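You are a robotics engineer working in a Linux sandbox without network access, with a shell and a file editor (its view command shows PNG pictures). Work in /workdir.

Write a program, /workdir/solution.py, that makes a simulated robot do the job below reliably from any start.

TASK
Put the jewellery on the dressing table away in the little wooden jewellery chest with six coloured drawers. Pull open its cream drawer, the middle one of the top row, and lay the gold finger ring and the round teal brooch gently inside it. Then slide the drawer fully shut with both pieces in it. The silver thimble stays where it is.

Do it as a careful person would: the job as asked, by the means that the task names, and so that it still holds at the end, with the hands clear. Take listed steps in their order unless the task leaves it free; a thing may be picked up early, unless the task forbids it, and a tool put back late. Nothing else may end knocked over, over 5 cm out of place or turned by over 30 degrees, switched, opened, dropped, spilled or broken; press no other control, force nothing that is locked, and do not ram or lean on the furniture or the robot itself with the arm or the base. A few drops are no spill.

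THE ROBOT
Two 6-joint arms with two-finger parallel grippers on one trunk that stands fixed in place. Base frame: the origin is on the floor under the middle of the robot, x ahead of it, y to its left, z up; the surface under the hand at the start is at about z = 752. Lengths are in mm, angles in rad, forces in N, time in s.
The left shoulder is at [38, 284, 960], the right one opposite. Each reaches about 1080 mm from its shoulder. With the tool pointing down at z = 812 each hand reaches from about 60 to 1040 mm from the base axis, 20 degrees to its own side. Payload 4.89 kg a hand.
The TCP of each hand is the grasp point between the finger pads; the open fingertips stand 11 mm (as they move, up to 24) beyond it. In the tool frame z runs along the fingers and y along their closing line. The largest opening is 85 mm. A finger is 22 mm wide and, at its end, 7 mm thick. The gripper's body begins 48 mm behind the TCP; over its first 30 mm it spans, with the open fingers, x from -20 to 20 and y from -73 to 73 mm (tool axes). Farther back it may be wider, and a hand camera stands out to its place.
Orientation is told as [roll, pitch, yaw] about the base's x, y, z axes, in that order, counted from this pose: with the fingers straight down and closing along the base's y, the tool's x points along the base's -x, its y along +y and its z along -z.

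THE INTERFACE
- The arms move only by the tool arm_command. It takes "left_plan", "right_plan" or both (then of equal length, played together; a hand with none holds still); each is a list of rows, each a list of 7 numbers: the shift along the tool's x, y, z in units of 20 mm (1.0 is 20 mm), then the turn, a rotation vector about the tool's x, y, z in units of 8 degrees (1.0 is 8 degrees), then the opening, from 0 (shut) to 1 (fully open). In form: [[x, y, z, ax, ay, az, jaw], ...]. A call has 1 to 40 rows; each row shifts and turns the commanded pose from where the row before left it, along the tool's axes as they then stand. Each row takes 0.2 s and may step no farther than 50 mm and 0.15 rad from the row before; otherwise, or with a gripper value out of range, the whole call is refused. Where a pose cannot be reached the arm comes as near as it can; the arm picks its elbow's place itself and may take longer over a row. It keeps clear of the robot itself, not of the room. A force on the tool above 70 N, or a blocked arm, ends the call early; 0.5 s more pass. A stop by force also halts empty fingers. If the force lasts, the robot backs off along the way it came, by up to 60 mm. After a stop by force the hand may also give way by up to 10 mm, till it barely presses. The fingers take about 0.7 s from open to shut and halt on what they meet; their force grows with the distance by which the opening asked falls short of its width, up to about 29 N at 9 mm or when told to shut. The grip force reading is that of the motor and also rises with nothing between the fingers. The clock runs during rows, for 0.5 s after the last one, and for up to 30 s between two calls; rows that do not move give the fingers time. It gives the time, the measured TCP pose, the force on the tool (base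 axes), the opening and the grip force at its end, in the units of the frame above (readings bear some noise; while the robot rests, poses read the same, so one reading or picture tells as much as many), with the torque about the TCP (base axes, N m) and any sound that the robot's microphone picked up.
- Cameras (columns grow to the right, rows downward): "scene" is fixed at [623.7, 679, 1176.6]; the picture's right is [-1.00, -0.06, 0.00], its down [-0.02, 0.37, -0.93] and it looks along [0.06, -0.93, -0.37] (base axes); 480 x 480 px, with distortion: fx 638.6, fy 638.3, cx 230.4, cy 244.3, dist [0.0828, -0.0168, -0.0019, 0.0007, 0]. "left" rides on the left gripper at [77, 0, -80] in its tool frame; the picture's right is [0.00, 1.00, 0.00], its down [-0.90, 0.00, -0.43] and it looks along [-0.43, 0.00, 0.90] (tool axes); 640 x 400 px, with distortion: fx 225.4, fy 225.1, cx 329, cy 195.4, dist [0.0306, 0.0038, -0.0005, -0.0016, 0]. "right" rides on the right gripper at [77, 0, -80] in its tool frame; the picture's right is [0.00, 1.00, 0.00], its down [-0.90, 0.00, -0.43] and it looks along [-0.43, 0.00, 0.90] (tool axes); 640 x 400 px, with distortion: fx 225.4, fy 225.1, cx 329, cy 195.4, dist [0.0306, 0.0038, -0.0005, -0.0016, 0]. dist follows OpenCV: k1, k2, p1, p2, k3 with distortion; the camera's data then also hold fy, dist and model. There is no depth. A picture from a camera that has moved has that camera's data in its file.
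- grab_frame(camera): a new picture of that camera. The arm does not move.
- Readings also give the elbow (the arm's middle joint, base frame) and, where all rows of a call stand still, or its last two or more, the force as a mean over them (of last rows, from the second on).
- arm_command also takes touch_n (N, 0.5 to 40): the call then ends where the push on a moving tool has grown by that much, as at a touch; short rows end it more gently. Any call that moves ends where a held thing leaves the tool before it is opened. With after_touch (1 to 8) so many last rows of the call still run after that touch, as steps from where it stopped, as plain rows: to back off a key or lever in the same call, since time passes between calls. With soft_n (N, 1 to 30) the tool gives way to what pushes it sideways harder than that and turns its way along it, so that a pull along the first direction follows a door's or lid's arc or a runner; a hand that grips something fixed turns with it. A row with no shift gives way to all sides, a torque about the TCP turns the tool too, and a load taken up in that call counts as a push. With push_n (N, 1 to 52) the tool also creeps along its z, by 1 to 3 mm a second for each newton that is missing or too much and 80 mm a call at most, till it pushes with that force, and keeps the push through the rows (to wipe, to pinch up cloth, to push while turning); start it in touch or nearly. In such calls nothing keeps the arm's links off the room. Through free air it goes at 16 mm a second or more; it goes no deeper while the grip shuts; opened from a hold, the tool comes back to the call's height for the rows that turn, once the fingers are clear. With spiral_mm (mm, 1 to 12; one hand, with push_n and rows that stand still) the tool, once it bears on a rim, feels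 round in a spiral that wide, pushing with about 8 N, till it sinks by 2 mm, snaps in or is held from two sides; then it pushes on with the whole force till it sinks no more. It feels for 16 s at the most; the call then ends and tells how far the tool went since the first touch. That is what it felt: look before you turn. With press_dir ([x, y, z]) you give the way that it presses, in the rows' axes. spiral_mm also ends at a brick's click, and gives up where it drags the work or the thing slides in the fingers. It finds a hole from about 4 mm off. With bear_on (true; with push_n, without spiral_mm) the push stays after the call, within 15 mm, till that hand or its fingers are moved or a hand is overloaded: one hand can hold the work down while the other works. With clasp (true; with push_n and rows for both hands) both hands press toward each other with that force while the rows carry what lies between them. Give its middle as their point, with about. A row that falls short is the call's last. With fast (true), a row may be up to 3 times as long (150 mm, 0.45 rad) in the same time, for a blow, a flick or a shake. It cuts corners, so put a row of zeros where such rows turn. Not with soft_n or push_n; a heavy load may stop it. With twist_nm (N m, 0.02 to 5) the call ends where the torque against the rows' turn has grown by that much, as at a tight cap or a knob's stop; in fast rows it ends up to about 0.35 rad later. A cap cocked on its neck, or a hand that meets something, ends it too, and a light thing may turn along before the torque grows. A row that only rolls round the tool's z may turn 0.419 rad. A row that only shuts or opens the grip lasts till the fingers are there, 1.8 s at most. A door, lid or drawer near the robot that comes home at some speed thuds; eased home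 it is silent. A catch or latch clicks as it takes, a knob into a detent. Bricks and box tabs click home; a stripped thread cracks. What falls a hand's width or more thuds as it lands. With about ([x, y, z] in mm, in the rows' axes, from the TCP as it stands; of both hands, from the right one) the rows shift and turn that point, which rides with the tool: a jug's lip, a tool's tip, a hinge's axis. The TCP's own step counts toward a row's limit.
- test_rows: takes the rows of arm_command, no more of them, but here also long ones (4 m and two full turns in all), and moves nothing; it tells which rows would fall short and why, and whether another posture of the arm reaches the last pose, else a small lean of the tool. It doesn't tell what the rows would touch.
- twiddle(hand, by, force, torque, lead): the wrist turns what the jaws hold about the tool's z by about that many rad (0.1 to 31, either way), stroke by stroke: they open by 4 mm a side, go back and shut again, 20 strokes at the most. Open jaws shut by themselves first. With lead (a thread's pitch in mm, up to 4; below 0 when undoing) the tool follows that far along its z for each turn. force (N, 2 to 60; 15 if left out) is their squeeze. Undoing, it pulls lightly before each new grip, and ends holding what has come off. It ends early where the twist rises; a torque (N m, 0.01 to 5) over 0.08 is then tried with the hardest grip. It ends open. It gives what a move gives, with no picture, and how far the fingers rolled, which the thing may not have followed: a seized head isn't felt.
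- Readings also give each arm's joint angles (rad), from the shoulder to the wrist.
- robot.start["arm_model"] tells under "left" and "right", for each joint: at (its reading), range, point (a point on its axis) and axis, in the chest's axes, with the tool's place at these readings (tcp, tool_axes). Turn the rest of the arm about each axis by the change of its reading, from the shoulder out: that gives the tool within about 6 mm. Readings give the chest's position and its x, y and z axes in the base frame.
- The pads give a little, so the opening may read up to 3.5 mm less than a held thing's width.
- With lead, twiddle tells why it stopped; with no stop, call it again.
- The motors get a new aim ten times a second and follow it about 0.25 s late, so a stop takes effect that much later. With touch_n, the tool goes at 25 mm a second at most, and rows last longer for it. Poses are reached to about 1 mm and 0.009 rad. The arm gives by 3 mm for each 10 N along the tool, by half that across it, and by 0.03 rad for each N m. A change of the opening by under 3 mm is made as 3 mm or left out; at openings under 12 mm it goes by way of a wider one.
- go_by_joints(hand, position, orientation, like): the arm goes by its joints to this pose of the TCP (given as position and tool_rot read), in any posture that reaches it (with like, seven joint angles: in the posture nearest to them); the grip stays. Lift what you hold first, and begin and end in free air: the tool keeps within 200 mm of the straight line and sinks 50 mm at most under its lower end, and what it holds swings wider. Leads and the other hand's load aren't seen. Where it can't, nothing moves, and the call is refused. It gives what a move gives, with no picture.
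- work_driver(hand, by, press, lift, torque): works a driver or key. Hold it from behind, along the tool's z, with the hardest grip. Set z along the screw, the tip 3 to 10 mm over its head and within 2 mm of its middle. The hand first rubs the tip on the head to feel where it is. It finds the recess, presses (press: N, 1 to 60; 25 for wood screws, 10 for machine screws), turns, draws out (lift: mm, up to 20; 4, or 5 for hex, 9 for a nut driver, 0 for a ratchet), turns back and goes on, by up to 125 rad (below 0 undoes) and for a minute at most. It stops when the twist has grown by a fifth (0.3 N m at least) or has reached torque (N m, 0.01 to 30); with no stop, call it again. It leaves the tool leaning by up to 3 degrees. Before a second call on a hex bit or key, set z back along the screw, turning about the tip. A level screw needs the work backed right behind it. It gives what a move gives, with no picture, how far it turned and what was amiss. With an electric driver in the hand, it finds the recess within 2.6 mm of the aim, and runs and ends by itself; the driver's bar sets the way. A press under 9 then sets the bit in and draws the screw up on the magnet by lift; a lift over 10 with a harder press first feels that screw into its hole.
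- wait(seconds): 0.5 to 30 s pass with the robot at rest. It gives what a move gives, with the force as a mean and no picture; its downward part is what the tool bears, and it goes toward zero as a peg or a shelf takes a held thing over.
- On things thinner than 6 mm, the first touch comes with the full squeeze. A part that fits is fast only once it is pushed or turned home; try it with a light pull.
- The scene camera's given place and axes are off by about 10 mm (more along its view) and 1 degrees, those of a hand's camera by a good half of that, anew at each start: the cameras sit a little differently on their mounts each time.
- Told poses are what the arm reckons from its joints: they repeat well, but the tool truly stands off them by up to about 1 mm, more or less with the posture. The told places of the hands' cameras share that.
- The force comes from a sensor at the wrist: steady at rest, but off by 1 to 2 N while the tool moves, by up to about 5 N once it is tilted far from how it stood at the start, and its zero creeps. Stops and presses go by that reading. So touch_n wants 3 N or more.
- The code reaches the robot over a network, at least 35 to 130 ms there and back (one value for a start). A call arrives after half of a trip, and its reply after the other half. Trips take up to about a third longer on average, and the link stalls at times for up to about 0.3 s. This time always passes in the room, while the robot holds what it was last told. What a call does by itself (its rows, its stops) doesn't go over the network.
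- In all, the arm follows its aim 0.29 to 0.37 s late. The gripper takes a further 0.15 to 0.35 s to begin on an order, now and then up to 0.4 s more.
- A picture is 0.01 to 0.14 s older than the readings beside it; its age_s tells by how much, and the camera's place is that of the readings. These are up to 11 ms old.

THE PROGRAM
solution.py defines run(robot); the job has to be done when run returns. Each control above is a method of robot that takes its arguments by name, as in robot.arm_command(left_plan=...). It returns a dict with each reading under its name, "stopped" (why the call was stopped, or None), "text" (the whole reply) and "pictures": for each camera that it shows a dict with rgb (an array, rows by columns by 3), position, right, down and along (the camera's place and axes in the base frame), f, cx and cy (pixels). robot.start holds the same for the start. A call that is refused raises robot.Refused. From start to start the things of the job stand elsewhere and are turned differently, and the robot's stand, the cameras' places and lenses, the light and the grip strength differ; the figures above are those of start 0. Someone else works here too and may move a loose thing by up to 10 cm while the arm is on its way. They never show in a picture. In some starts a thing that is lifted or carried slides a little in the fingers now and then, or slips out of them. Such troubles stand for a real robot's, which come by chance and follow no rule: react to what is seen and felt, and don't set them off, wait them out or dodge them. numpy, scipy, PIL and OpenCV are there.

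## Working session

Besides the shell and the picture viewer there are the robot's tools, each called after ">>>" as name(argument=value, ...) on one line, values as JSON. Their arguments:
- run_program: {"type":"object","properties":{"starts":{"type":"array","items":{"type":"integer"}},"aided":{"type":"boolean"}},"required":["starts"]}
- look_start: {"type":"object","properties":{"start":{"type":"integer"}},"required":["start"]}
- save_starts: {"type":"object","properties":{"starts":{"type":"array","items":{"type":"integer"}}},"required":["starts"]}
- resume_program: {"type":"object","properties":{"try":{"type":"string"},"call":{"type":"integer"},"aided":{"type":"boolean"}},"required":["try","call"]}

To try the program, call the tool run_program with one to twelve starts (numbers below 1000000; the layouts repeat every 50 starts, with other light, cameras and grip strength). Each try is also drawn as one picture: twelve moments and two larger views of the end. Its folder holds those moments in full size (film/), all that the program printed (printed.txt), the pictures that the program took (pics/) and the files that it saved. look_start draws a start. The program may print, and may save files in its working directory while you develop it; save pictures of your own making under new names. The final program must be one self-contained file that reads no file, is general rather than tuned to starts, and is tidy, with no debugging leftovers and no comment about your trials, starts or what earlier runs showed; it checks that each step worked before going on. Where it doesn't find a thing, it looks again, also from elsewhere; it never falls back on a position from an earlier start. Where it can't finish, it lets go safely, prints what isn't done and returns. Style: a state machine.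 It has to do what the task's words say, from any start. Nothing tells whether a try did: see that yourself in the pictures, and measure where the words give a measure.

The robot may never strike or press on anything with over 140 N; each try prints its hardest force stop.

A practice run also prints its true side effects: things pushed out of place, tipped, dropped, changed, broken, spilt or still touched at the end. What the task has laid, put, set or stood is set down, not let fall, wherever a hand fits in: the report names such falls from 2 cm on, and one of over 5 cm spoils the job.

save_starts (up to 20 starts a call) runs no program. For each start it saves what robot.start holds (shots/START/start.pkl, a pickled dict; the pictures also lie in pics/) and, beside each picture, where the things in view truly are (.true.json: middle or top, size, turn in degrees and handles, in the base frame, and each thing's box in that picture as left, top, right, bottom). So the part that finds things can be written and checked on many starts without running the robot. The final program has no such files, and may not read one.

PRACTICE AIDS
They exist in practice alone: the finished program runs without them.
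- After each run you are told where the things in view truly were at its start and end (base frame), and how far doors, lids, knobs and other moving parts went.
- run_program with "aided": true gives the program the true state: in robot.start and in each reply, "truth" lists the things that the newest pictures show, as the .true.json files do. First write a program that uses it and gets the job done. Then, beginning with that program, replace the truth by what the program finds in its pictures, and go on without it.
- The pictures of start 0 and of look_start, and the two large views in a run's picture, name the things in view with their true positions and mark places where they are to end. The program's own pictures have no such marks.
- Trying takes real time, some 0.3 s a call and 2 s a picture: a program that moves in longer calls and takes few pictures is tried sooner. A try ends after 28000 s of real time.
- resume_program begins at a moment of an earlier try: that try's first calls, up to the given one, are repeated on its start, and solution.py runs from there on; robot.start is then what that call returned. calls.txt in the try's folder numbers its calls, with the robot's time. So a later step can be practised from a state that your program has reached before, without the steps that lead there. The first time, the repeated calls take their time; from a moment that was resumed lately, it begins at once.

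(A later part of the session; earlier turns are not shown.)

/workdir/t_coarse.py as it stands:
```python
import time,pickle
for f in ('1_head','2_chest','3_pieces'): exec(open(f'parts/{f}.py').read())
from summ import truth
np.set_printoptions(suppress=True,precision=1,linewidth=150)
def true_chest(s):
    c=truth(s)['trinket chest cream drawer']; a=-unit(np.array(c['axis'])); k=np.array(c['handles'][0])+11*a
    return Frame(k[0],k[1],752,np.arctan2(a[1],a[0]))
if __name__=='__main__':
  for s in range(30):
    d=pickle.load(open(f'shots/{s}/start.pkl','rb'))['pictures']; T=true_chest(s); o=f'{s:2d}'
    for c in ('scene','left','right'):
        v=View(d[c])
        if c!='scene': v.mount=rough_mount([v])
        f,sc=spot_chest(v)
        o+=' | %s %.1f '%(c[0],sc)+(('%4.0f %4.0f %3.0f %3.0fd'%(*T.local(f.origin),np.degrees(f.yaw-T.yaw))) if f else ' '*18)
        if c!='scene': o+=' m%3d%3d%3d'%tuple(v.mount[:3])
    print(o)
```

```bash
cd /workdir && cat parts/2_chest.py parts/3_pieces.py; cat debug_part.py; cat t_plan.py; cat build.sh; cat holds.py
```

```text
# ---------------------------------------------------------------- seeing the chest

class View:
    """One picture with its camera. A mount is the camera's shift and turn from its told place."""

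    def __init__(self, picture, mount=(0.0,) * 6, opening=FULL_OPEN):
        self.picture, self.mount, self.opening = picture, np.asarray(mount), opening
        self.position = np.asarray(picture["position"], float)
        self.axes = np.array([picture["right"], picture["down"], picture["along"]], float)
        self.focal = np.array([picture["f"], picture.get("fy", picture["f"])])
        self.centre = np.array([picture["cx"], picture["cy"]])
        self.dist = np.asarray(picture.get("dist", np.zeros(5)), float)
        self.rgb = cv2.GaussianBlur(np.asarray(picture["rgb"], np.float32) / 255, (0, 0), 0.7)
        hue, saturation, value = cv2.split(cv2.cvtColor(self.rgb, cv2.COLOR_RGB2HSV))
        self.masks = {name: ((abs((hue - mean + 180) % 360 - 180) < spread) & (saturation > least)
                             & (value > 0.08)).astype(np.float32)
                      for name, (mean, spread, least) in PAINTS.items()}
        self.masks["finger"] = ((value < 0.2) | (saturation < 0.2) & (value < 0.5)).astype(np.float32)

    def from_tool(self, points):
        """Base coordinates of points of the tool that carries this camera."""
        return self.position + (np.asarray(points) - CAMERA_AT) @ CAMERA_AXES.T @ self.axes

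    def eye(self):
        return self.position + self.mount[:3] @ self.axes

    def project(self, points, mount=None):
        mount = self.mount if mount is None else mount
        q = ((points - self.position) @ self.axes.T - mount[:3]) @ Rotation.from_rotvec(mount[3:]).as_matrix()
        depth = np.maximum(q[..., 2], 1.0)
        x, y = np.clip(q[..., 0] / depth, -3, 3), np.clip(q[..., 1] / depth, -3, 3)
        k1, k2, p1, p2, k3 = self.dist
        r = np.minimum(x * x + y * y, 4.0)
        gain = 1 + r * (k1 + r * (k2 + r * k3))
        return self.centre + self.focal * np.stack([x * gain + 2 * p1 * x * y + p2 * (r + 2 * x * x),
                                                    y * gain + 2 * p2 * x * y + p1 * (r + 2 * y * y)], -1)

    def at_height(self, pixel, z):
        """Where a pixel's ray meets a level plane, or None."""
        flat = cv2.undistortPoints(((pixel - self.centre) / self.focal).reshape(1, 1, 2), np.eye(3), self.dist)
        ray = Rotation.from_rotvec(self.mount[3:]).apply(np.r_[flat.ravel(), 1.0]) @ self.axes
        reach = (z - self.eye()[2]) / ray[2] if ray[2] < 0 else np.inf
        return self.eye() + reach * ray if 0 < reach < 2500 else None


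def sample(image, pixels, outside=0.0):
    return map_coordinates(image, [pixels[..., 1], pixels[..., 0]], order=1, cval=outside)


def front_centre(name):
    return np.array([FRONT_HALF[0], *FRONTS[name]], float)


def pattern_scores(view, frames):
    """For each row of [x, y, z, yaw]: about how many coloured fronts the picture shows in place."""
    inside = grid([0], np.linspace(-0.85, 0.85, 6), [-0.75, -0.4, 0.75])
    around = np.r_[grid([0], [-1.25, 1.25], [-0.6, 0, 0.6]), grid([0], [-0.6, 0, 0.6], [-1.4, 1.5])]
    cos, sin = np.cos(frames[:, 3:]), np.sin(frames[:, 3:])
    total = np.zeros(len(frames))
    for name, (b, z) in FRONTS.items():
        for spots, weight in ((inside, 1.0), (around, -1.0)):
            local = spots * FRONT_HALF + [0, b, z]
            points = frames[:, None, :3] + np.stack([-sin * local[:, 1], cos * local[:, 1], 0 * cos + local[:, 2]], -1)
            total += weight * sample(view.masks[name], view.project(points)).mean(1)
    to_eye = unit(view.eye() - frames[:, :3] - UP * 65)
    facing = -(to_eye[:, 0] * cos[:, 0] + to_eye[:, 1] * sin[:, 0])
    return total * np.clip(facing / 0.3, 0, 1)


def spot_chest(view):
    """The chest's rough frame from its pattern of colours, and a score (5 at best)."""
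    guesses = []
    for name, (b, z) in FRONTS.items():
        _, _, stats, centres = cv2.connectedComponentsWithStats(view.masks[name].astype(np.uint8))
        for i in 1 + np.argsort(-stats[1:, cv2.CC_STAT_AREA])[:4]:
            point = view.at_height(centres[i], TABLE_Z + z)
            if point is not None and stats[i, cv2.CC_STAT_AREA] >= 30:
                guesses += [[point[0] + b * np.sin(yaw), point[1] - b * np.cos(yaw), TABLE_Z, yaw]
                            for yaw in np.radians(np.arange(-120, 121, 5))]
    if not guesses:
        return None, 0.0
    guesses = np.array(guesses)
    steps = grid(*[[-1, 0, 1]] * 4) * [1, 1, 0.4, 0.005]
    best, best_score = None, 0.0
    for guess in guesses[np.argsort(-pattern_scores(view, guesses))[:6]]:
        for size in (12, 12, 12, 8, 8, 8, 4, 4, 4, 2, 2):
            tries = guess + size * steps
            scores = pattern_scores(view, tries) - 0.1 * ((tries[:, 2] - TABLE_Z) / 10) ** 2
            guess = tries[scores.argmax()]
        if scores.max() > best_score:
            best, best_score = Frame(*guess), scores.max()
    return best, best_score


def box_outline(eye, centre, half, count=7):
    """Points on the outline of a box as seen from the eye, and the direction of the edge at each."""
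    side = (eye - centre) / half
    points, directions = [], []
    for axis in range(3):
        i, j = [k for k in range(3) if k != axis]
        for si, sj in itertools.product((-1, 1), repeat=2):
            if half[axis] > 10 and (side[i] * si > 1) != (side[j] * sj > 1):
                edge = np.zeros((count, 3))
                edge[:, axis], edge[:, i], edge[:, j] = np.linspace(-0.8, 0.8, count), si, sj
                points.append(centre + edge * half)
                directions.append(np.tile(np.eye(3)[axis], (count, 1)))
    return np.concatenate(points), np.concatenate(directions)


def pad_outline():
    """Points on the outline of the open finger pads, the edges' directions, and points within the pads."""
    half, tip, face = 9.8, 11.3, FULL_OPEN / 2
    rows = []
    for side in (-1, 1):
        within = (0, side * (face + 3), tip - 15)
        rows += [((x, side * face, tip), (1, 0, 0), within) for x in np.linspace(-7, 7, 4)]
        rows += [((-half, side * face, tip - z), (0, 0, 1), within) for z in np.linspace(4, 34, 6)]
        rows += [((half, side * (face + y), tip), (0, 1, 0), within) for y in (2.0, 3.2, 4.5)]
    return np.array(rows, float).transpose(1, 0, 2)


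def outward_normals(view, points, directions, within, mount=None):
    pixels = view.project(points, mount)
    normals = unit((view.project(points + directions, mount) - pixels)[..., ::-1] * [1, -1] + 1e-9)
    return pixels, normals * np.sign(((pixels - view.project(within, mount)) * normals).sum(-1, keepdims=True))


def find_edges(view, name, pixels, normals, reach):
    """Where a colour ends along each normal, within so many pixels. Gives the edges and which were found."""
    offsets = np.arange(-reach - 2, reach + 2.01, 0.5)
    lines = pixels[:, None] + offsets[:, None] * normals[:, None]
    end = np.cumsum(sample(view.masks[name], lines) - 0.5, 1).argmax(1)[:, None]
    colours = np.stack([sample(view.rgb[..., c], lines, np.nan) for c in range(3)], -1)
    slope = np.linalg.norm(np.gradient(colours, axis=1), axis=2)
    found = np.isfinite(slope).all(1) & (end[:, 0] >= 4) & (end[:, 0] < len(offsets) - 4)
    slope, index = np.nan_to_num(slope), np.arange(len(offsets))
    near = slope * (abs(index - end) <= 3)
    peak = near.max(1, keepdims=True)
    weights = np.maximum(slope - peak / 2, 0) * (abs(index - near.argmax(1)[:, None]) <= 3) + 1e-9
    return pixels + normals * (weights @ offsets / weights.sum(1))[:, None], found & (peak[:, 0] > 0.012)


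def rough_mount(views):
    """The camera's shift on its mount, from where the dark finger pads stand in the pictures."""
    view = views[0]
    light = np.log(np.max([v.rgb[..., 0] for v in views], 0) + 0.05)
    points, directions, within = pad_outline()
    points = view.from_tool(points)
    _, normals = outward_normals(view, points, view.from_tool(directions + CAMERA_AT) - view.position,
                                 view.from_tool(within), np.zeros(6))
    shifts = grid(np.arange(-18, 18.1), np.arange(-18, 18.1), np.arange(-18, 18.1, 2))
    pixels = view.project(points - (shifts @ view.axes)[:, None], np.zeros(6))
    contrast = np.clip(sample(light, pixels + 1.5 * normals) - sample(light, pixels - 1.5 * normals), -0.3, 0.7)
    return np.r_[shifts[contrast.mean(1).argmax()], 0.0, 0.0, 0.0]


def fit_chest(views, chest, mount, calibrate=False):
    """Fit the outlines of the coloured fronts; to calibrate, also the finger pads, the mount and the height.

    Gives the chest, the mount and the number of the fronts' edge points that agree with them.
    """
    values = np.r_[chest.values, mount]
    free = np.arange(10) if calibrate else np.array([0, 1, 3])
    prior = np.r_[values[:2], TABLE_Z, values[3], np.zeros(6)][free]
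    spread = np.array([15, 15, 1.5, 0.05, 6, 6, 6, 0.01, 0.01, 0.01])[free]
    pads, pad_directions, pad_within = pad_outline()
    agreeing = 0
    for reach in (10, 6, 4, 3):
        frame, edges = Frame(*values[:4]), []
        for view in views:
            outlines = []
            for name in FRONTS:
                points, directions = box_outline(frame.local(view.eye()), front_centre(name), FRONT_HALF)
                outlines.append((name, points, frame.base(points), directions @ frame.axes.T,
                                 frame.base(front_centre(name))))
            if calibrate:
                points = view.from_tool(pads)
                outlines.append(("finger", points, points, view.from_tool(pads + pad_directions) - points,
                                 view.from_tool(pad_within)))
            for name, points, *outline in outlines:
                pixels, normals = outward_normals(view, *outline, values[4:])
                seen, found = find_edges(view, name, pixels, normals, min(reach, 4) if name == "finger" else reach)
                edges.append((view, name != "finger", points[found], seen[found], normals[found]))

        def misfit(chosen):
            trial = values.copy()
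            trial[free] = chosen
            place = Frame(*trial[:4])
            return [((view.project(place.base(points) if on_chest else points, trial[4:]) - seen) * normals).sum(1)
                    for view, on_chest, points, seen, normals in edges]

        values[free] = least_squares(lambda x: np.concatenate([*misfit(x), (x - prior) / spread]), values[free],
                                     loss="soft_l1" if reach > 6 else "cauchy", f_scale=max(0.8, reach / 5),
                                     x_scale=spread, max_nfev=30).x
        agreeing = sum((abs(errors) < 1.5).sum() for errors, edge in zip(misfit(values[free]), edges) if edge[1])
    return Frame(*values[:4]), values[4:], agreeing


def measure_drawer(view, chest):
    """How far the cream drawer stands out: where the outline of its pale front fits best. Also the contrast."""
    pale = np.log(view.rgb[..., 2] + 0.04)
    hidden = finger_mask(view)
    outs, contrasts = np.arange(-4, PULL + 8, 0.5), []
    for out in outs:
        centre = np.array([FRONT_HALF[0] - out, 0, KNOB_Z])
        points, directions = box_outline(chest.local(view.eye()), centre, FRONT_HALF, 12)
        pixels, normals = outward_normals(view, chest.base(points), directions @ chest.axes.T, chest.base(centre))
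        inner, outer = (sample(pale, pixels + side * normals, np.nan) for side in (-1.5, 1.5))
        step = np.nan_to_num(np.tanh(inner - outer)) * (sample(hidden, pixels, 1.0) == 0)
        contrasts.append(step.mean())
    return outs[np.argmax(contrasts)], max(contrasts)


# ---------------------------------------------------------------- seeing the pieces

Sighting = namedtuple("Sighting", "point face_down")


def fill_hull(mask, pixels):
    cv2.fillConvexPoly(mask, cv2.convexHull(np.clip(pixels, -3000, 3000).round().astype(np.int32)), 1.0)


def finger_mask(view):
    """The part of a hand camera's picture that its own gripper hides."""
    mask = np.zeros(view.rgb.shape[:2], np.float32)
    face, tip = view.opening / 2, tip_length(view.opening)
    for side in (-1, 1):
        pad = grid([-12, 12], [side * (face - 1), side * (face + 15)], [tip + 1, tip - 40])
        links = np.r_[grid([-15, 15], [side * face, side * (face + 34)], [tip - 42]),
                      grid([-21, 21], [side * 5, side * 75], [-62])]
        for points in (pad, links):
            fill_hull(mask, view.project(view.from_tool(points)))
    fill_hull(mask, view.project(view.from_tool(grid([-22, 22], [-45, 45], [-46, -65]))))
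    return mask


def chest_mask(view, chest, drawer_out):
    """The part of a picture that the chest hides; with None, what its top hides of the drawer's floor."""
    mask = np.zeros(view.rgb.shape[:2], np.float32)
    top = np.array([[(*CARCASS[0][:2], CARCASS[1][2]), CARCASS[1]]], float)
    for low, high in top if drawer_out is None else chest_boxes(drawer_out):
        fill_hull(mask, view.project(chest.base(grid(*zip(low - 2, high + 2)))))
    return mask


def circle_means(image, radii, sectors):
    """The mean of the image over each sector of a circular band round every pixel."""
    size = int(radii[1]) + 1
    y, x = np.mgrid[-size:size + 1, -size:size + 1]
    band = np.clip(np.minimum(np.hypot(x, y) - radii[0], radii[1] - np.hypot(x, y)) + 0.5, 0, 1)
    sector = (np.arctan2(y, x) / (2 * np.pi) * sectors + 0.5) % sectors // 1
    kernels = [(band * (sector == s)).astype(np.float32) for s in range(sectors)]
    return np.array([cv2.filter2D(image, -1, k / k.sum(), borderType=cv2.BORDER_REPLICATE) for k in kernels])


class TopView:
    """A level patch of a picture, redrawn from straight above with one pixel to the millimetre."""

    def __init__(self, view, frame, a_range, b_range, z, hidden):
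        self.frame, self.eye = frame, frame.local(view.eye())
        a, b = np.arange(*a_range, dtype=float), np.arange(*b_range, dtype=float)
        self.corner = np.array([a[0], b[0], z])
        pixels = view.project(frame.base(grid(a, b, [z]))).reshape(len(a), len(b), 2).astype(np.float32)
        self.rgb = cv2.remap(view.rgb, pixels, None, cv2.INTER_LINEAR, borderMode=cv2.BORDER_REPLICATE)
        self.shown = (cv2.remap(1 - hidden, pixels, None, cv2.INTER_NEAREST) > 0).astype(np.float32)
        red, green, blue = cv2.split(np.log(self.rgb + 0.05))
        self.light, self.warmth, self.gold = green, red - blue, 2.5 * green - 1.5 * red - blue
        self.teal = green - red

    def point(self, row, column, height=0.0):
        """The base point under a pixel, for a thing that stands so much higher than the patch."""
        spot = self.corner + [row, column, 0.0]
        spot[:2] += (self.eye - spot)[:2] * height / (self.eye[2] - spot[2])
        return self.frame.base(spot)

    def find(self, name, ignored=(), on_wood=True):
        """A sighting of the piece, leaving out the ignored places, or None."""
        looks = {"ring": [(self.ring_scores, 0.0, 0.06, False)],
                 "brooch": [(self.brooch_scores, 4.0, 0.2, False), (self.brooch_back_scores, 7.0, 0.18, True)]}
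        for scores, height, least, face_down in looks[name]:
            score, point = self.best_place(scores(), PIECES[name], height, ignored, on_wood)
            if score > least:
                return Sighting(point, face_down)
        return None

    def best_place(self, scores, piece, height, ignored, on_wood):
        scores *= circle_means(self.shown, (0, 11), 1)[0] > 0.85
        if on_wood:
            scores *= self.on_wood(piece.width / 2 + np.array([4, 10]))
        rows, columns = np.indices(scores.shape)
        for point in ignored:
            row, column, _ = self.frame.local(point) - self.corner
            scores[np.hypot(rows - row, columns - column) < 12] = 0
        row, column = np.unravel_index(scores.argmax(), scores.shape)
        weights = np.maximum(scores - 0.7 * scores.max(), 0) * (np.hypot(rows - row, columns - column) < 6) + 1e-12
        return scores.max(), self.point(np.average(rows, weights=weights), np.average(columns, weights=weights), height)

    def on_wood(self, radii):
        """Whether most of a band round each pixel shows bare wood."""
        wood = (self.warmth > 0.12) & (self.teal < 0) & (self.teal > -0.62)
        return circle_means(wood * self.shown, radii, 1)[0] > 0.55

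    def ring_scores(self):
        """How much more golden a band of the ring's size is than what lies within and round it."""
        band = circle_means(self.gold, (7, 9.5), 8)
        outer = np.median(circle_means(self.gold, (13.5, 16.5), 8), 0)
        inner = circle_means(self.gold, (0, 3.5), 1)[0]
        evenly = np.sort(band, 0)[1:5].mean(0)
        return np.minimum(evenly - outer, 1.5 * (band.mean(0) - inner))

    def brooch_scores(self):
        """How well a teal disc with no teal round it fits."""
        teal = np.clip((self.teal + 0.05) / 0.25, 0, 1) * (self.warmth < 0)
        return circle_means(teal, (0, 10), 1)[0] - 2 * circle_means(teal, (15, 19), 1)[0]

    def brooch_back_scores(self):
        """How much greyer a whole disc of the brooch's size is than what lies round it."""
        around = np.sort(circle_means(self.warmth, (18, 22), 16), 0)[2]
        rim, middle = circle_means(self.warmth, (8, 12), 8).max(0), circle_means(self.warmth, (0, 8), 1)[0]
        return around - np.maximum(rim, middle)

    def small_things(self):
        """Places of small things that are greyer than the wood round them."""
        grey = circle_means(self.warmth, (22, 27), 16).min(0) - circle_means(self.warmth, (0, 5), 1)[0]
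        grey *= self.on_wood((22, 27)) * (circle_means(self.shown, (0, 11), 1)[0] > 0.85)
        peaks = (grey > 0.2) & (grey == cv2.dilate(grey, np.ones((31, 31))))
        return [self.point(row, column, 13.0) for row, column in np.argwhere(peaks)]




# ---- development logging
import pickle as _pk
_LOG = open('dbg.txt', 'w', buffering=1); _VIEWS = []; _J = {}
def _p(*a): print(*a, file=_LOG)
def _r(x, n=1): return np.round(np.asarray(x, float), n).tolist()
def _wrap(owner, name, after):
    f = owner[name] if isinstance(owner, dict) else getattr(owner, name)
    def g(*a, **k):
        r = f(*a, **k); after(r, *a, **k); return r
    g.__name__ = name
    owner.__setitem__(name, g) if isinstance(owner, dict) else setattr(owner, name, g)
def _cmd(r, h, rows, **o):
    j = _J['j']; p = h.pose; L = h.reading; _J['n'] = _J.get('n', 0) + 1
    loc = _r([*j.chest.local(p[:3]), np.degrees(p[3] - j.chest.yaw), np.degrees(p[4])]) if j.chest else _r(p)
    snd = [l for l in L['text'].split('\n') if 'sound' in l or 'heard' in l]
    _p('   mv', h.name[0], L['clock'], len(rows), o or '', loc, 'F', L[h.name + '_ft_force'], 'w', h.width, 'g', h.squeeze, 'SHORT' if 'out of reach' in L['text'] else '', ('STOP ' + r[:150]) if r and 'changed by as much' not in r else ('touch' if r else ''), *snd)
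def _look(v, h):
    j = _J['j']; _VIEWS.append(dict(pic={k: x for k, x in v.picture.items()}, mount=h.mount.copy(), opening=v.opening, state=_J.get('s'), chest=j.chest.values.copy() if j.chest else None, out=j.drawer_out, piece=j.piece))
    _p('  look', len(_VIEWS) - 1)
_wrap(Hand, 'command', _cmd); _wrap(Hand, 'look', _look)
_wrap(Hand, 'can_reach', lambda r, *a: (_p('  reach', r), _J.__setitem__('n', _J['n'] + 1)))
_G = globals()
_wrap(_G, 'spot_chest', lambda r, v: _p('  spot', r[0] and _r(r[0].values, 2), _r(r[1])))
_wrap(_G, 'fit_chest', lambda r, *a, **k: _p('  fit', _r(r[0].origin), _r(np.degrees(r[0].yaw)), r[2], *([_r(r[1][:3]), _r(np.degrees(r[1][3:]), 2)] if k else [])))
_wrap(_G, 'measure_drawer', lambda r, *a: _p('  drawer', _r(r, 2)))
_wrap(TopView, 'best_place', lambda r, t, sc, pc, h, *a, **k: _p('  find', {0: 'ring', 4: 'brooch', 7: 'back'}[h], _r(r[0], 3), _r(r[1]), _r(_J['j'].chest.local(r[1]))))
_wrap(TopView, 'small_things', lambda r, t: _p('  small', [_r(p[:2], 0) for p in r]))
def _state(name):
    f = getattr(Job, name)
    def g(self):
        _J['s'] = name; _p('STATE', name, self.piece or '', 'call', _J.get('n', 0) + len(_VIEWS) + 1); return f(self)
    g.__name__ = name; setattr(Job, name, g)
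for _n in 'find_chest take_posts calibrate search open_drawer shut_drawer pick set_aside turn_over lay_in lost finish'.split(): _state(_n)
_wrap(Job, '__init__', lambda r, j, robot: _J.__setitem__('j', j))
_run = run
def run(robot):
    try: _run(robot)
    finally: _pk.dump(_VIEWS, open('views.pkl', 'wb'))
from t_coarse import *
exec(open('parts/4_plan.py').read())
import sys
d=pickle.load(open('shots/23/start.pkl','rb')); A=Arm(d,'right')
b,sp=A.balls(np.array([650.2,119.8,857.1,0,.7]),14); print('elbow',b[0,13],'told 291 -217 1254',sp)
for s in range(30):
    d=pickle.load(open(f'shots/{s}/start.pkl','rb')); C=true_chest(s); T=truth(s); o=f'{s:2d} {np.degrees(C.yaw):3.0f}'
    for n in ('left','right'):
        P=Planner(Arm(d,n),C); k=P.knob(C,0); pc=PIECES['ring']; t0=time.time()
        sp=P.drawer_spots(C,PULL,pc,np.array([0,0,24.5]),0); 
        o+=' | %s knob %4.0f t%2.0f'%(n[0],k.score,np.degrees(k.pose[4]))
        if sp:
            a0=min(sp); a1=min(sp,key=lambda a:abs(a-a0-SPACING)); o+=' %3.0f/%2.0f %3.0f/%2.0f'%(a0,np.degrees(sp[a0][4]),a1,np.degrees(sp[a1][4]))
            for nm,key in (('ring','finger ring'),('brooch','brooch')):
                p=np.array(T[key]['centre']); p[2]=752
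                g=P.grasp(p,PIECES[nm],(C,chest_boxes(PULL))); o+=' %3.0f(%3.0f,%3.0f)'%(g.score,np.degrees(g.pose[3]-C.yaw),np.degrees(g.pose[4]))
        else: o+=' '*40
    print(o)
print(time.time()-t0)
#!/bin/bash
cd /workdir; cat parts/*.py > solution.py; [ "$1" = final ] || cat debug_part.py >> solution.py; python3 -m py_compile solution.py && wc -l solution.py
import sys,re,glob
for r in sys.argv[1:]:
    L=open(r+'/dbg.txt').read().split('\n'); st=''; 
    print('==',r)
    for i,l in enumerate(L):
        if l.startswith('STATE'): st=l
        if 'touch' in l.split('w ')[-1] and 'pick' in st:
            seq=[x for x in L[i:i+18] if x.startswith('   mv')]
            f=lambda x:(x.split()[2],re.findall(r'\[([^\]]*)\]',x)[0].split(', ')[2],x.split(' w ')[1].split()[0])
            out=[]
            for x in seq:
                out.append('/'.join(f(x)))
                if 'left the tool' in x: out.append('LOST'); break
                if len(out)>3 and x.endswith('touch'): out.append('ok'); break
            back=[x for x in L[i-8:i] if 'find' in x][-1].split()[1]
            print(back,'tilt',re.findall(r'\[([^\]]*)\]',seq[0])[0].split(', ')[4],' '.join(out))
```

```bash
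cd /workdir && time python3 t_plan.py
```

```text
elbow [ 288.8 -214.7 1253.6   65. ] told 291 -217 1254 [216.8]
 0 -45 | l knob   73 t18 -72/ 0 -40/ 0  12( 45,  6)  37(  0,  0) | r knob   40 t18 -70/ 2 -38/ 8  12( 45,  6)   8(  0, 24)
 1 -45 | l knob   70 t18 -72/ 0 -40/ 0   8( 30, 18) 134(  0,  0) | r knob   58 t18 -72/ 0 -40/ 0   8( 30, 18)  42(  0,  0)
 2  -0 | l knob  -47 t36                                         | r knob   91 t18 -72/ 0 -40/ 0  54(  0,  0)  26(  0,  0)
 3  -0 | l knob  -32 t30                                         | r knob   85 t18 -72/ 0 -40/ 0  14(-30,  0)  94(  0,  0)
 4  -0 | l knob  -17 t45                                         | r knob   91 t18 -66/ 6 -34/12  29(  0,  0)  15(-30,  0)
 5 -45 | l knob   74 t18 -72/ 0 -40/ 0  25(  0,  0) 134(  0,  0) | r knob   35 t24 -52/20 -20/24  12(  0, 24)  53(  0,  0)
 6 -45 | l knob   89 t18 -72/ 0 -40/ 0  45(  0,  0)  14(-45,  6) | r knob  -46 t36                                        
 7 -45 | l knob   70 t18 -72/ 0 -40/ 0 -14( 75, 18)   9(  0,  0) | r knob   64 t18 -72/ 0 -40/ 0 -20(-90,-12) -19(  0, 24)
 8  -0 | l knob  -24 t21                                         | r knob   83 t18 -72/ 0 -40/ 0 114(  0,  0) 144(  0,  0)
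 9 -45 | l knob   78 t18 -64/ 8 -32/12  60(  0,  0)  76(  0,  0) | r knob  -42 t45                                        
10  -0 | l knob  -32 t30                                         | r knob   85 t18 -72/ 0 -40/ 0 115(  0,  0)  14( 45,  0)
11 -45 | l knob   74 t18 -66/ 6 -34/10  60(  0,  0) 134(  0,  0) | r knob  -18 t45                                        
12 -45 | l knob  -10 t45                                         | r knob   97 t18 -72/ 0 -40/ 0   5(-75, 12)  12( 60,  0)
13  -0 | l knob  -45 t21                                         | r knob   83 t18 -72/ 0 -40/ 0  14( 60,  0)  24(  0,  0)
14 -45 | l knob   62 t18 -72/ 0 -40/ 6  12( 30,  0)  13( 45, 18) | r knob   55 t18 -72/ 0 -40/ 2  13( 15, 18)  13( 45, 18)
15  -0 | l knob   -6 t42                                         | r knob  112 t30 -58/16 -26/24 124(  0,  0)  45(  0,  0)
16  -0 | l knob  -26 t21                                         | r knob   83 t18 -72/ 0 -40/ 0  47(  0,  0)  75(  0,  0)
17 -45 | l knob   73 t18 -72/ 0 -40/ 0  17( 30,  6)  53(  0,  0) | r knob   40 t18 -68/ 4 -36/ 8   6(  0, 24)  17(  0, 12)
18 -45 | l knob   77 t18 -66/ 6 -34/12 114(  0,  0)  24(  0,  0) | r knob  -38 t45                                        
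19  -0 | l knob  -33 t39                                         | r knob   89 t18 -72/ 0 -40/ 0  44(  0,  0) 119(  0,  0)
20 -45 | l knob   74 t18 -72/ 0 -40/ 0  14(  0,  6)  24(  0,  0) | r knob   41 t18 -70/ 2 -38/ 6 -17(  0, 24)  19(-45, 24)
21  -0 | l knob  -12 t45                                         | r knob  116 t30 -58/16 -26/24  84(  0,  0)  18(  0,  0)
22 -45 | l knob   74 t18 -72/ 0 -40/ 0  74(  0,  0)  12(  0,  0) | r knob   40 t18 -70/ 2 -38/ 8  16(  0,  6)  11(-45, 24)
23  -0 | l knob  -40 t45                                         | r knob   93 t18 -72/ 0 -40/ 0  62(  0,  0)  13(-15,  0)
24  -0 | l knob  -29 t45                                         | r knob  104 t21 -64/ 8 -32/14 106(  0,  0)  68(  0,  0)
25  -0 | l knob  -42 t45                                         | r knob  127 t27 -60/14 -28/22  22(  0,  0)  47(  0,  0)
26 -45 | l knob   74 t18 -72/ 0 -40/ 0  12(-15,  0)  45(  0,  0) | r knob   37 t27 -48/24 -16/28  11(-45, 18)  22(  0, 24)
27 -45 | l knob   77 t18 -72/ 0 -40/ 6  22(  0,  0) 118(  0,  0) | r knob  -14 t45                                        
28  -0 | l knob  -17 t45                                         | r knob   91 t18 -64/ 8 -32/12  12(  0,  0)  93(  0,  0)
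29  -0 | l knob  -16 t45                                         | r knob   96 t21 -64/ 8 -32/14  48(  0,  0)  22(  0,  0)
0.9388737678527832
real	0m53.382s
user	0m49.252s
sys	0m3.475s
```

>>> run_program(starts=[12,6,7,23,0,14])

```text
start 12: the program ran to its end; ended at 169 s after 100 calls; force stops 0; side effects: none; picture: runs/016_start12/film.png
truly, at the start (base frame, mm): trinket chest cream drawer middle [607.0, -508.0, 839.0], slid to 0.0 (shut 0.0, open 100.0); finger ring middle [343.0, -631.0, 754.0], turned -1.0 degrees; trinket chest cream drawer floor top [613.0, -514.0, 824.0], turned -135.0 degrees; brooch middle [426.0, -534.0, 757.0], turned -2.0 degrees; thimble middle [238.0, -592.0, 762.0], turned -135.0 degrees; trinket chest pink drawer middle [547.0, -568.0, 839.0], slid to 0.0 (shut 0.0, open 100.0); table mirror glass middle [352.0, -805.0, 932.0], turned to 0.0 degrees (shut 0.0, open 60.0); trinket chest green drawer middle [547.0, -568.0, 777.0], slid to 0.0 (shut 0.0, open 100.0); perfume bottle middle [501.0, -713.0, 802.0], turned -135.0 degrees; right wardrobe door middle [663.0, 130.0, 1140.0], turned to 0.0 degrees (shut 0.0, open 108.0); trinket chest blue drawer middle [607.0, -508.0, 777.0], slid to 0.0 (shut 0.0, open 100.0); trinket chest middle [627.0, -528.0, 817.0], turned -135.0 degrees; table mirror middle [352.0, -805.0, 842.0], turned -150.0 degrees; trinket chest teal drawer middle [667.0, -448.0, 839.0], slid to 0.0 (shut 0.0, open 100.0); dressing table right drawer middle [281.0, -670.0, 650.0], slid to 0.0 (shut 0.0, open 289.0); dressing table left drawer middle [515.0, -437.0, 650.0], slid to 0.0 (shut 0.0, open 289.0)
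truly, at the end (base frame, mm): trinket chest cream drawer middle [607.0, -508.0, 839.0], slid to 0.0 (shut 0.0, open 100.0); trinket chest cream drawer floor top [613.0, -514.0, 824.0], turned -135.0 degrees; brooch middle [591.0, -494.0, 829.0], turned -61.0 degrees; trinket chest pink drawer middle [547.0, -568.0, 839.0], slid to 0.0 (shut 0.0, open 100.0); right wardrobe door middle [663.0, 130.0, 1140.0], turned to 0.0 degrees (shut 0.0, open 108.0); trinket chest green drawer middle [547.0, -568.0, 777.0], slid to 0.0 (shut 0.0, open 100.0); trinket chest teal drawer middle [667.0, -448.0, 839.0], slid to 0.0 (shut 0.0, open 100.0); trinket chest blue drawer middle [607.0, -508.0, 777.0], slid to 0.0 (shut 0.0, open 100.0); trinket chest middle [627.0, -528.0, 817.0], turned -135.0 degrees; thimble middle [238.0, -592.0, 762.0], turned -135.0 degrees; trinket chest yellow drawer middle [667.0, -448.0, 777.0], slid to 0.0 (shut 0.0, open 100.0); perfume bottle middle [501.0, -713.0, 802.0], turned -135.0 degrees; dressing table left drawer middle [515.0, -437.0, 650.0], slid to 0.0 (shut 0.0, open 289.0); table mirror glass middle [352.0, -805.0, 932.0], turned to 0.0 degrees (shut 0.0, open 60.0)
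truly, parts that move: trinket chest cream drawer slides from 0 (shut) to 100 (open) mm: 0 at the start, 0 to 97.8 on the way, 0 at the end; trinket chest pink drawer slides from 0 (shut) to 100 (open) mm: 0 at the start, 0 to 0 on the way, 0 at the end; table mirror glass turns from 0 (shut) to 60 (open) degrees: 0 at the start, 0 to 0 on the way, 0 at the end; trinket chest green drawer slides from 0 (shut) to 100 (open) mm: 0 at the start, 0 to 0 on the way, 0 at the end; right wardrobe door turns from 0 (shut) to 108 (open) degrees: 0 at the start, 0 to 0 on the way, 0 at the end; trinket chest blue drawer slides from 0 (shut) to 100 (open) mm: 0 at the start, 0 to 0 on the way, 0 at the end; trinket chest teal drawer slides from 0 (shut) to 100 (open) mm: 0 at the start, 0 to 0 on the way, 0 at the end; dressing table right drawer slides from 0 (shut) to 289 (open) mm: 0 at the start, 0 to 0 on the way, 0 at the end
Done: the ring and the brooch are in the cream drawer, and it is shut.

start 6: the program ran to its end; ended at 164 s after 102 calls; force stops 0; side effects: none; picture: runs/016_start6/film.png
truly, at the start (base frame, mm): trinket chest cream drawer middle [932.0, 55.0, 839.0], slid to 0.0 (shut 0.0, open 100.0); finger ring middle [641.0, 1.0, 754.0], turned 125.0 degrees; brooch middle [589.0, -105.0, 757.0], turned -134.0 degrees; table mirror glass middle [629.0, -242.0, 932.0], turned to 0.0 degrees (shut 0.0, open 60.0); bedroom light switch middle [683.0, -358.0, 1120.0], turned to 10.0 degrees (shut 0.0, open 10.0); table mirror middle [629.0, -242.0, 842.0], turned -180.0 degrees; perfume bottle middle [783.0, -147.0, 802.0], turned -135.0 degrees; thimble middle [563.0, -28.0, 762.0], turned -135.0 degrees; dressing table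 right drawer middle [564.0, -104.0, 650.0], slid to 0.0 (shut 0.0, open 289.0); trinket chest pink drawer middle [872.0, -4.0, 839.0], slid to 0.0 (shut 0.0, open 100.0); dressing table left drawer middle [797.0, 129.0, 650.0], slid to 0.0 (shut 0.0, open 289.0); trinket chest teal drawer middle [992.0, 115.0, 839.0], slid to 0.0 (shut 0.0, open 100.0); trinket chest green drawer middle [872.0, -4.0, 777.0], slid to 0.0 (shut 0.0, open 100.0); trinket chest blue drawer middle [932.0, 55.0, 777.0], slid to 0.0 (shut 0.0, open 100.0); trinket chest yellow drawer middle [992.0, 115.0, 777.0], slid to 0.0 (shut 0.0, open 100.0); trinket chest middle [952.0, 35.0, 817.0], turned -135.0 degrees
truly, at the end (base frame, mm): trinket chest cream drawer middle [931.0, 54.0, 839.0], slid to 0.0 (shut 0.0, open 100.0); finger ring middle [939.0, 46.0, 826.0], turned 136.0 degrees; table mirror glass middle [629.0, -242.0, 932.0], turned to 0.0 degrees (shut 0.0, open 60.0); bedroom light switch middle [683.0, -358.0, 1120.0], turned to 10.0 degrees (shut 0.0, open 10.0); trinket chest pink drawer middle [872.0, -6.0, 839.0], slid to 0.0 (shut 0.0, open 100.0); trinket chest green drawer middle [872.0, -6.0, 777.0], slid to 0.0 (shut 0.0, open 100.0); trinket chest teal drawer middle [991.0, 115.0, 839.0], slid to 0.0 (shut 0.0, open 100.0); trinket chest blue drawer middle [931.0, 54.0, 777.0], slid to 0.0 (shut 0.0, open 100.0); trinket chest middle [952.0, 34.0, 817.0], turned -135.0 degrees; thimble middle [563.0, -28.0, 762.0], turned -135.0 degrees; table mirror middle [629.0, -242.0, 842.0], turned -180.0 degrees; trinket chest yellow drawer middle [991.0, 115.0, 777.0], slid to 0.0 (shut 0.0, open 100.0); perfume bottle middle [783.0, -147.0, 802.0], turned -135.0 degrees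; dressing table left drawer middle [797.0, 129.0, 650.0], slid to 0.0 (shut 0.0, open 289.0)
truly, parts that move: trinket chest cream drawer slides from 0 (shut) to 100 (open) mm: 0 at the start, 0 to 97.8 on the way, 0 at the end; table mirror glass turns from 0 (shut) to 60 (open) degrees: 0 at the start, 0 to 0 on the way, 0 at the end; bedroom light switch turns from 0 (shut) to 10 (open) degrees: 10 at the start, 10 to 10 on the way, 10 at the end; dressing table right drawer slides from 0 (shut) to 289 (open) mm: 0 at the start, 0 to 0 on the way, 0 at the end; trinket chest pink drawer slides from 0 (shut) to 100 (open) mm: 0 at the start, 0 to 0 on the way, 0 at the end; dressing table left drawer slides from 0 (shut) to 289 (open) mm: 0 at the start, 0 to 0 on the way, 0 at the end; trinket chest teal drawer slides from 0 (shut) to 100 (open) mm: 0 at the start, 0 to 0 on the way, 0 at the end; trinket chest green drawer slides from 0 (shut) to 100 (open) mm: 0 at the start, 0 to 0 on the way, 0 at the end
Done: the ring and the brooch are in the cream drawer, and it is shut.

start 7: the program ran to its end; ended at 163 s after 95 calls; force stops 0; side effects: none; picture: runs/016_start7/film.png
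truly, at the start (base frame, mm): trinket chest cream drawer middle [816.0, -10.0, 839.0], slid to 0.0 (shut 0.0, open 100.0); finger ring middle [719.0, 39.0, 754.0], turned 67.0 degrees; brooch middle [576.0, -102.0, 757.0], turned -165.0 degrees; table mirror glass middle [564.0, -310.0, 932.0], turned to 0.0 degrees (shut 0.0, open 60.0); table mirror middle [564.0, -310.0, 842.0], turned -150.0 degrees; perfume bottle middle [713.0, -218.0, 802.0], turned -135.0 degrees; bedroom light switch middle [612.0, -429.0, 1120.0], turned to 10.0 degrees (shut 0.0, open 10.0); thimble middle [448.0, -94.0, 762.0], turned -135.0 degrees; trinket chest pink drawer middle [757.0, -70.0, 839.0], slid to 0.0 (shut 0.0, open 100.0); trinket chest green drawer middle [757.0, -70.0, 777.0], slid to 0.0 (shut 0.0, open 100.0); trinket chest teal drawer middle [876.0, 50.0, 839.0], slid to 0.0 (shut 0.0, open 100.0); dressing table right drawer middle [493.0, -175.0, 650.0], slid to 0.0 (shut 0.0, open 289.0); trinket chest yellow drawer middle [876.0, 50.0, 777.0], slid to 0.0 (shut 0.0, open 100.0); trinket chest blue drawer middle [816.0, -10.0, 777.0], slid to 0.0 (shut 0.0, open 100.0); trinket chest middle [837.0, -30.0, 817.0], turned -135.0 degrees; dressing table left drawer middle [727.0, 58.0, 650.0], slid to 0.0 (shut 0.0, open 289.0)
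truly, at the end (base frame, mm): trinket chest cream drawer middle [817.0, -10.0, 839.0], slid to 0.0 (shut 0.0, open 100.0); table mirror glass middle [564.0, -310.0, 932.0], turned to 0.0 degrees (shut 0.0, open 60.0); bedroom light switch middle [612.0, -429.0, 1120.0], turned to 10.0 degrees (shut 0.0, open 10.0); trinket chest pink drawer middle [757.0, -70.0, 839.0], slid to 0.0 (shut 0.0, open 100.0); trinket chest green drawer middle [757.0, -70.0, 777.0], slid to 0.0 (shut 0.0, open 100.0); trinket chest teal drawer middle [877.0, 50.0, 839.0], slid to 0.0 (shut 0.0, open 100.0); trinket chest blue drawer middle [817.0, -10.0, 777.0], slid to 0.0 (shut 0.0, open 100.0); trinket chest middle [837.0, -30.0, 817.0], turned -135.0 degrees; thimble middle [448.0, -94.0, 762.0], turned -135.0 degrees; trinket chest yellow drawer middle [877.0, 50.0, 777.0], slid to 0.0 (shut 0.0, open 100.0); table mirror middle [564.0, -310.0, 842.0], turned -150.0 degrees; dressing table left drawer middle [727.0, 58.0, 650.0], slid to 0.0 (shut 0.0, open 289.0); perfume bottle middle [713.0, -218.0, 802.0], turned -135.0 degrees
truly, parts that move: trinket chest cream drawer slides from 0 (shut) to 100 (open) mm: 0 at the start, 0 to 98.8 on the way, 0 at the end; table mirror glass turns from 0 (shut) to 60 (open) degrees: 0 at the start, 0 to 0 on the way, 0 at the end; bedroom light switch turns from 0 (shut) to 10 (open) degrees: 10 at the start, 10 to 10 on the way, 10 at the end; trinket chest pink drawer slides from 0 (shut) to 100 (open) mm: 0 at the start, 0 to 0 on the way, 0 at the end; trinket chest green drawer slides from 0 (shut) to 100 (open) mm: 0 at the start, 0 to 0 on the way, 0 at the end; trinket chest teal drawer slides from 0 (shut) to 100 (open) mm: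 0 at the start, 0 to 0 on the way, 0 at the end; dressing table right drawer slides from 0 (shut) to 289 (open) mm: 0 at the start, 0 to 0 on the way, 0 at the end; trinket chest yellow drawer slides from 0 (shut) to 100 (open) mm: 0 at the start, 0 to 0 on the way, 0 at the end
Done: the ring and the brooch are in the cream drawer, and it is shut.

start 23: the program ran to its end; ended at 133 s after 81 calls; force stops 0; side effects: none; picture: runs/016_start23/film.png
truly, at the start (base frame, mm): trinket chest cream drawer middle [834.0, 120.0, 839.0], slid to 0.0 (shut 0.0, open 100.0); finger ring middle [664.0, -53.0, 754.0], turned 151.0 degrees; trinket chest cream drawer floor top [842.0, 120.0, 824.0], turned -90.0 degrees; brooch middle [687.0, -164.0, 757.0], turned 139.0 degrees; thimble middle [632.0, -200.0, 762.0], turned -90.0 degrees; table mirror glass middle [868.0, -270.0, 932.0], turned to 0.0 degrees (shut 0.0, open 60.0); dressing table right drawer middle [723.0, -225.0, 650.0], slid to 0.0 (shut 0.0, open 289.0); trinket chest pink drawer middle [834.0, 35.0, 839.0], slid to 0.0 (shut 0.0, open 100.0); right wardrobe door middle [427.0, 610.0, 1140.0], turned to 0.0 degrees (shut 0.0, open 108.0); table mirror middle [868.0, -271.0, 842.0], turned -105.0 degrees; perfume bottle middle [908.0, -100.0, 802.0], turned -90.0 degrees; trinket chest teal drawer middle [834.0, 205.0, 839.0], slid to 0.0 (shut 0.0, open 100.0); trinket chest green drawer middle [834.0, 35.0, 777.0], slid to 0.0 (shut 0.0, open 100.0)
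truly, at the end (base frame, mm): trinket chest cream drawer middle [833.0, 121.0, 839.0], slid to 0.0 (shut 0.0, open 100.0); finger ring middle [845.0, 120.0, 826.0], turned 151.0 degrees; brooch middle [811.0, 120.0, 829.0], turned 139.0 degrees; trinket chest pink drawer middle [833.0, 36.0, 839.0], slid to 0.0 (shut 0.0, open 100.0); trinket chest green drawer middle [833.0, 36.0, 777.0], slid to 0.0 (shut 0.0, open 100.0); trinket chest teal drawer middle [834.0, 205.0, 839.0], slid to 0.0 (shut 0.0, open 100.0); trinket chest blue drawer middle [833.0, 121.0, 777.0], slid to 0.0 (shut 0.0, open 100.0); trinket chest middle [862.0, 120.0, 817.0], turned -90.0 degrees; thimble middle [632.0, -200.0, 762.0], turned -90.0 degrees; trinket chest yellow drawer middle [834.0, 205.0, 777.0], slid to 0.0 (shut 0.0, open 100.0); dressing table left drawer middle [723.0, 105.0, 650.0], slid to 0.0 (shut 0.0, open 289.0); perfume bottle middle [908.0, -100.0, 802.0], turned -90.0 degrees; right wardrobe door middle [427.0, 610.0, 1140.0], turned to 0.0 degrees (shut 0.0, open 108.0); table mirror glass middle [868.0, -270.0, 932.0], turned to 0.0 degrees (shut 0.0, open 60.0)
truly, parts that move: trinket chest cream drawer slides from 0 (shut) to 100 (open) mm: 0 at the start, 0 to 97.2 on the way, 0 at the end; table mirror glass turns from 0 (shut) to 60 (open) degrees: 0 at the start, 0 to 0 on the way, 0 at the end; dressing table right drawer slides from 0 (shut) to 289 (open) mm: 0 at the start, 0 to 0 on the way, 0 at the end; trinket chest pink drawer slides from 0 (shut) to 100 (open) mm: 0 at the start, 0 to 0 on the way, 0 at the end; right wardrobe door turns from 0 (shut) to 108 (open) degrees: 0 at the start, 0 to 0 on the way, 0 at the end; trinket chest teal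 drawer slides from 0 (shut) to 100 (open) mm: 0 at the start, 0 to 0 on the way, 0 at the end; trinket chest green drawer slides from 0 (shut) to 100 (open) mm: 0 at the start, 0 to 0 on the way, 0 at the end; trinket chest blue drawer slides from 0 (shut) to 100 (open) mm: 0 at the start, 0 to 0 on the way, 0 at the end
Done: the ring and the brooch are in the cream drawer, and it is shut.

start 0: the program ran to its end; ended at 136 s after 84 calls; force stops 0; side effects: none; picture: runs/016_start0/film.png
truly, at the start (base frame, mm): trinket chest cream drawer middle [894.0, -17.0, 839.0], slid to 0.0 (shut 0.0, open 100.0); finger ring middle [728.0, 109.0, 754.0], turned -113.0 degrees; brooch middle [648.0, -82.0, 757.0], turned 96.0 degrees; table mirror glass middle [635.0, -310.0, 932.0], turned to 0.0 degrees (shut 0.0, open 60.0); thimble middle [525.0, -101.0, 762.0], turned -135.0 degrees; table mirror middle [635.0, -310.0, 842.0], turned -150.0 degrees; bedroom light switch middle [683.0, -429.0, 1120.0], turned to 10.0 degrees (shut 0.0, open 10.0); perfume bottle middle [783.0, -218.0, 802.0], turned -135.0 degrees; dressing table right drawer middle [564.0, -175.0, 650.0], slid to 0.0 (shut 0.0, open 289.0); trinket chest pink drawer middle [834.0, -77.0, 839.0], slid to 0.0 (shut 0.0, open 100.0); trinket chest green drawer middle [834.0, -77.0, 777.0], slid to 0.0 (shut 0.0, open 100.0)
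truly, at the end (base frame, mm): trinket chest cream drawer middle [894.0, -17.0, 839.0], slid to 0.0 (shut 0.0, open 100.0); finger ring middle [903.0, -26.0, 826.0], turned -165.0 degrees; table mirror glass middle [635.0, -310.0, 932.0], turned to 0.0 degrees (shut 0.0, open 60.0); trinket chest pink drawer middle [834.0, -77.0, 839.0], slid to 0.0 (shut 0.0, open 100.0); trinket chest green drawer middle [834.0, -77.0, 777.0], slid to 0.0 (shut 0.0, open 100.0); trinket chest teal drawer middle [954.0, 42.0, 839.0], slid to 0.0 (shut 0.0, open 100.0); trinket chest blue drawer middle [894.0, -17.0, 777.0], slid to 0.0 (shut 0.0, open 100.0); trinket chest middle [914.0, -37.0, 817.0], turned -135.0 degrees; thimble middle [525.0, -101.0, 762.0], turned -135.0 degrees; trinket chest yellow drawer middle [954.0, 42.0, 777.0], slid to 0.0 (shut 0.0, open 100.0); perfume bottle middle [783.0, -218.0, 802.0], turned -135.0 degrees; dressing table left drawer middle [797.0, 58.0, 650.0], slid to 0.0 (shut 0.0, open 289.0); table mirror middle [635.0, -310.0, 842.0], turned -150.0 degrees
truly, parts that move: trinket chest cream drawer slides from 0 (shut) to 100 (open) mm: 0 at the start, 0 to 97.6 on the way, 0 at the end; table mirror glass turns from 0 (shut) to 60 (open) degrees: 0 at the start, 0 to 0 on the way, 0 at the end; bedroom light switch turns from 0 (shut) to 10 (open) degrees: 10 at the start, 10 to 10 on the way, 10 at the end; dressing table right drawer slides from 0 (shut) to 289 (open) mm: 0 at the start, 0 to 0 on the way, 0 at the end; trinket chest pink drawer slides from 0 (shut) to 100 (open) mm: 0 at the start, 0 to 0 on the way, 0 at the end; trinket chest green drawer slides from 0 (shut) to 100 (open) mm: 0 at the start, 0 to 0 on the way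, 0 at the end; trinket chest teal drawer slides from 0 (shut) to 100 (open) mm: 0 at the start, 0 to 0 on the way, 0 at the end; trinket chest blue drawer slides from 0 (shut) to 100 (open) mm: 0 at the start, 0 to 0 on the way, 0 at the end
Done: the ring and the brooch are in the cream drawer, and it is shut.

start 14: the program ran to its end; ended at 139 s after 87 calls; force stops 0; side effects: none; picture: runs/016_start14/film.png
truly, at the start (base frame, mm): trinket chest cream drawer middle [925.0, -92.0, 839.0], slid to 0.0 (shut 0.0, open 100.0); finger ring middle [754.0, -48.0, 754.0], turned 37.0 degrees; trinket chest cream drawer floor top [931.0, -98.0, 824.0], turned -135.0 degrees; brooch middle [766.0, 9.0, 757.0], turned 144.0 degrees; table mirror glass middle [635.0, -380.0, 932.0], turned to 0.0 degrees (shut 0.0, open 60.0); thimble middle [556.0, -176.0, 762.0], turned -135.0 degrees; perfume bottle middle [783.0, -288.0, 802.0], turned -135.0 degrees; bedroom light switch middle [683.0, -499.0, 1120.0], turned to 10.0 degrees (shut 0.0, open 10.0); table mirror middle [635.0, -381.0, 842.0], turned -150.0 degrees; trinket chest pink drawer middle [865.0, -152.0, 839.0], slid to 0.0 (shut 0.0, open 100.0); trinket chest green drawer middle [865.0, -152.0, 777.0], slid to 0.0 (shut 0.0, open 100.0); dressing table right drawer middle [564.0, -246.0, 650.0], slid to 0.0 (shut 0.0, open 289.0); trinket chest middle [945.0, -112.0, 817.0], turned -135.0 degrees; trinket chest blue drawer middle [925.0, -92.0, 777.0], slid to 0.0 (shut 0.0, open 100.0)
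truly, at the end (base frame, mm): trinket chest cream drawer middle [926.0, -92.0, 839.0], slid to 0.0 (shut 0.0, open 100.0); finger ring middle [935.0, -102.0, 826.0], turned 16.0 degrees; table mirror glass middle [635.0, -380.0, 932.0], turned to 0.0 degrees (shut 0.0, open 60.0); trinket chest pink drawer middle [866.0, -152.0, 839.0], slid to 0.0 (shut 0.0, open 100.0); bedroom light switch middle [683.0, -499.0, 1120.0], turned to 10.0 degrees (shut 0.0, open 10.0); trinket chest green drawer middle [866.0, -152.0, 777.0], slid to 0.0 (shut 0.0, open 100.0); trinket chest teal drawer middle [986.0, -33.0, 839.0], slid to 0.0 (shut 0.0, open 100.0); trinket chest blue drawer middle [926.0, -92.0, 777.0], slid to 0.0 (shut 0.0, open 100.0); trinket chest middle [946.0, -113.0, 817.0], turned -135.0 degrees; thimble middle [556.0, -176.0, 762.0], turned -135.0 degrees; perfume bottle middle [783.0, -288.0, 802.0], turned -135.0 degrees; trinket chest yellow drawer middle [986.0, -33.0, 777.0], slid to 0.0 (shut 0.0, open 100.0); dressing table left drawer middle [797.0, -13.0, 650.0], slid to 0.0 (shut 0.0, open 289.0); table mirror middle [635.0, -381.0, 842.0], turned -150.0 degrees
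truly, parts that move: trinket chest cream drawer slides from 0 (shut) to 100 (open) mm: 0 at the start, 0 to 98.6 on the way, 0 at the end; table mirror glass turns from 0 (shut) to 60 (open) degrees: 0 at the start, 0 to 0 on the way, 0 at the end; bedroom light switch turns from 0 (shut) to 10 (open) degrees: 10 at the start, 10 to 10 on the way, 10 at the end; trinket chest pink drawer slides from 0 (shut) to 100 (open) mm: 0 at the start, 0 to 0 on the way, 0 at the end; trinket chest green drawer slides from 0 (shut) to 100 (open) mm: 0 at the start, 0 to 0 on the way, 0 at the end; dressing table right drawer slides from 0 (shut) to 289 (open) mm: 0 at the start, 0 to 0 on the way, 0 at the end; trinket chest blue drawer slides from 0 (shut) to 100 (open) mm: 0 at the start, 0 to 0 on the way, 0 at the end; trinket chest teal drawer slides from 0 (shut) to 100 (open) mm: 0 at the start, 0 to 0 on the way, 0 at the end
Done: the ring and the brooch are in the cream drawer, and it is shut.
```

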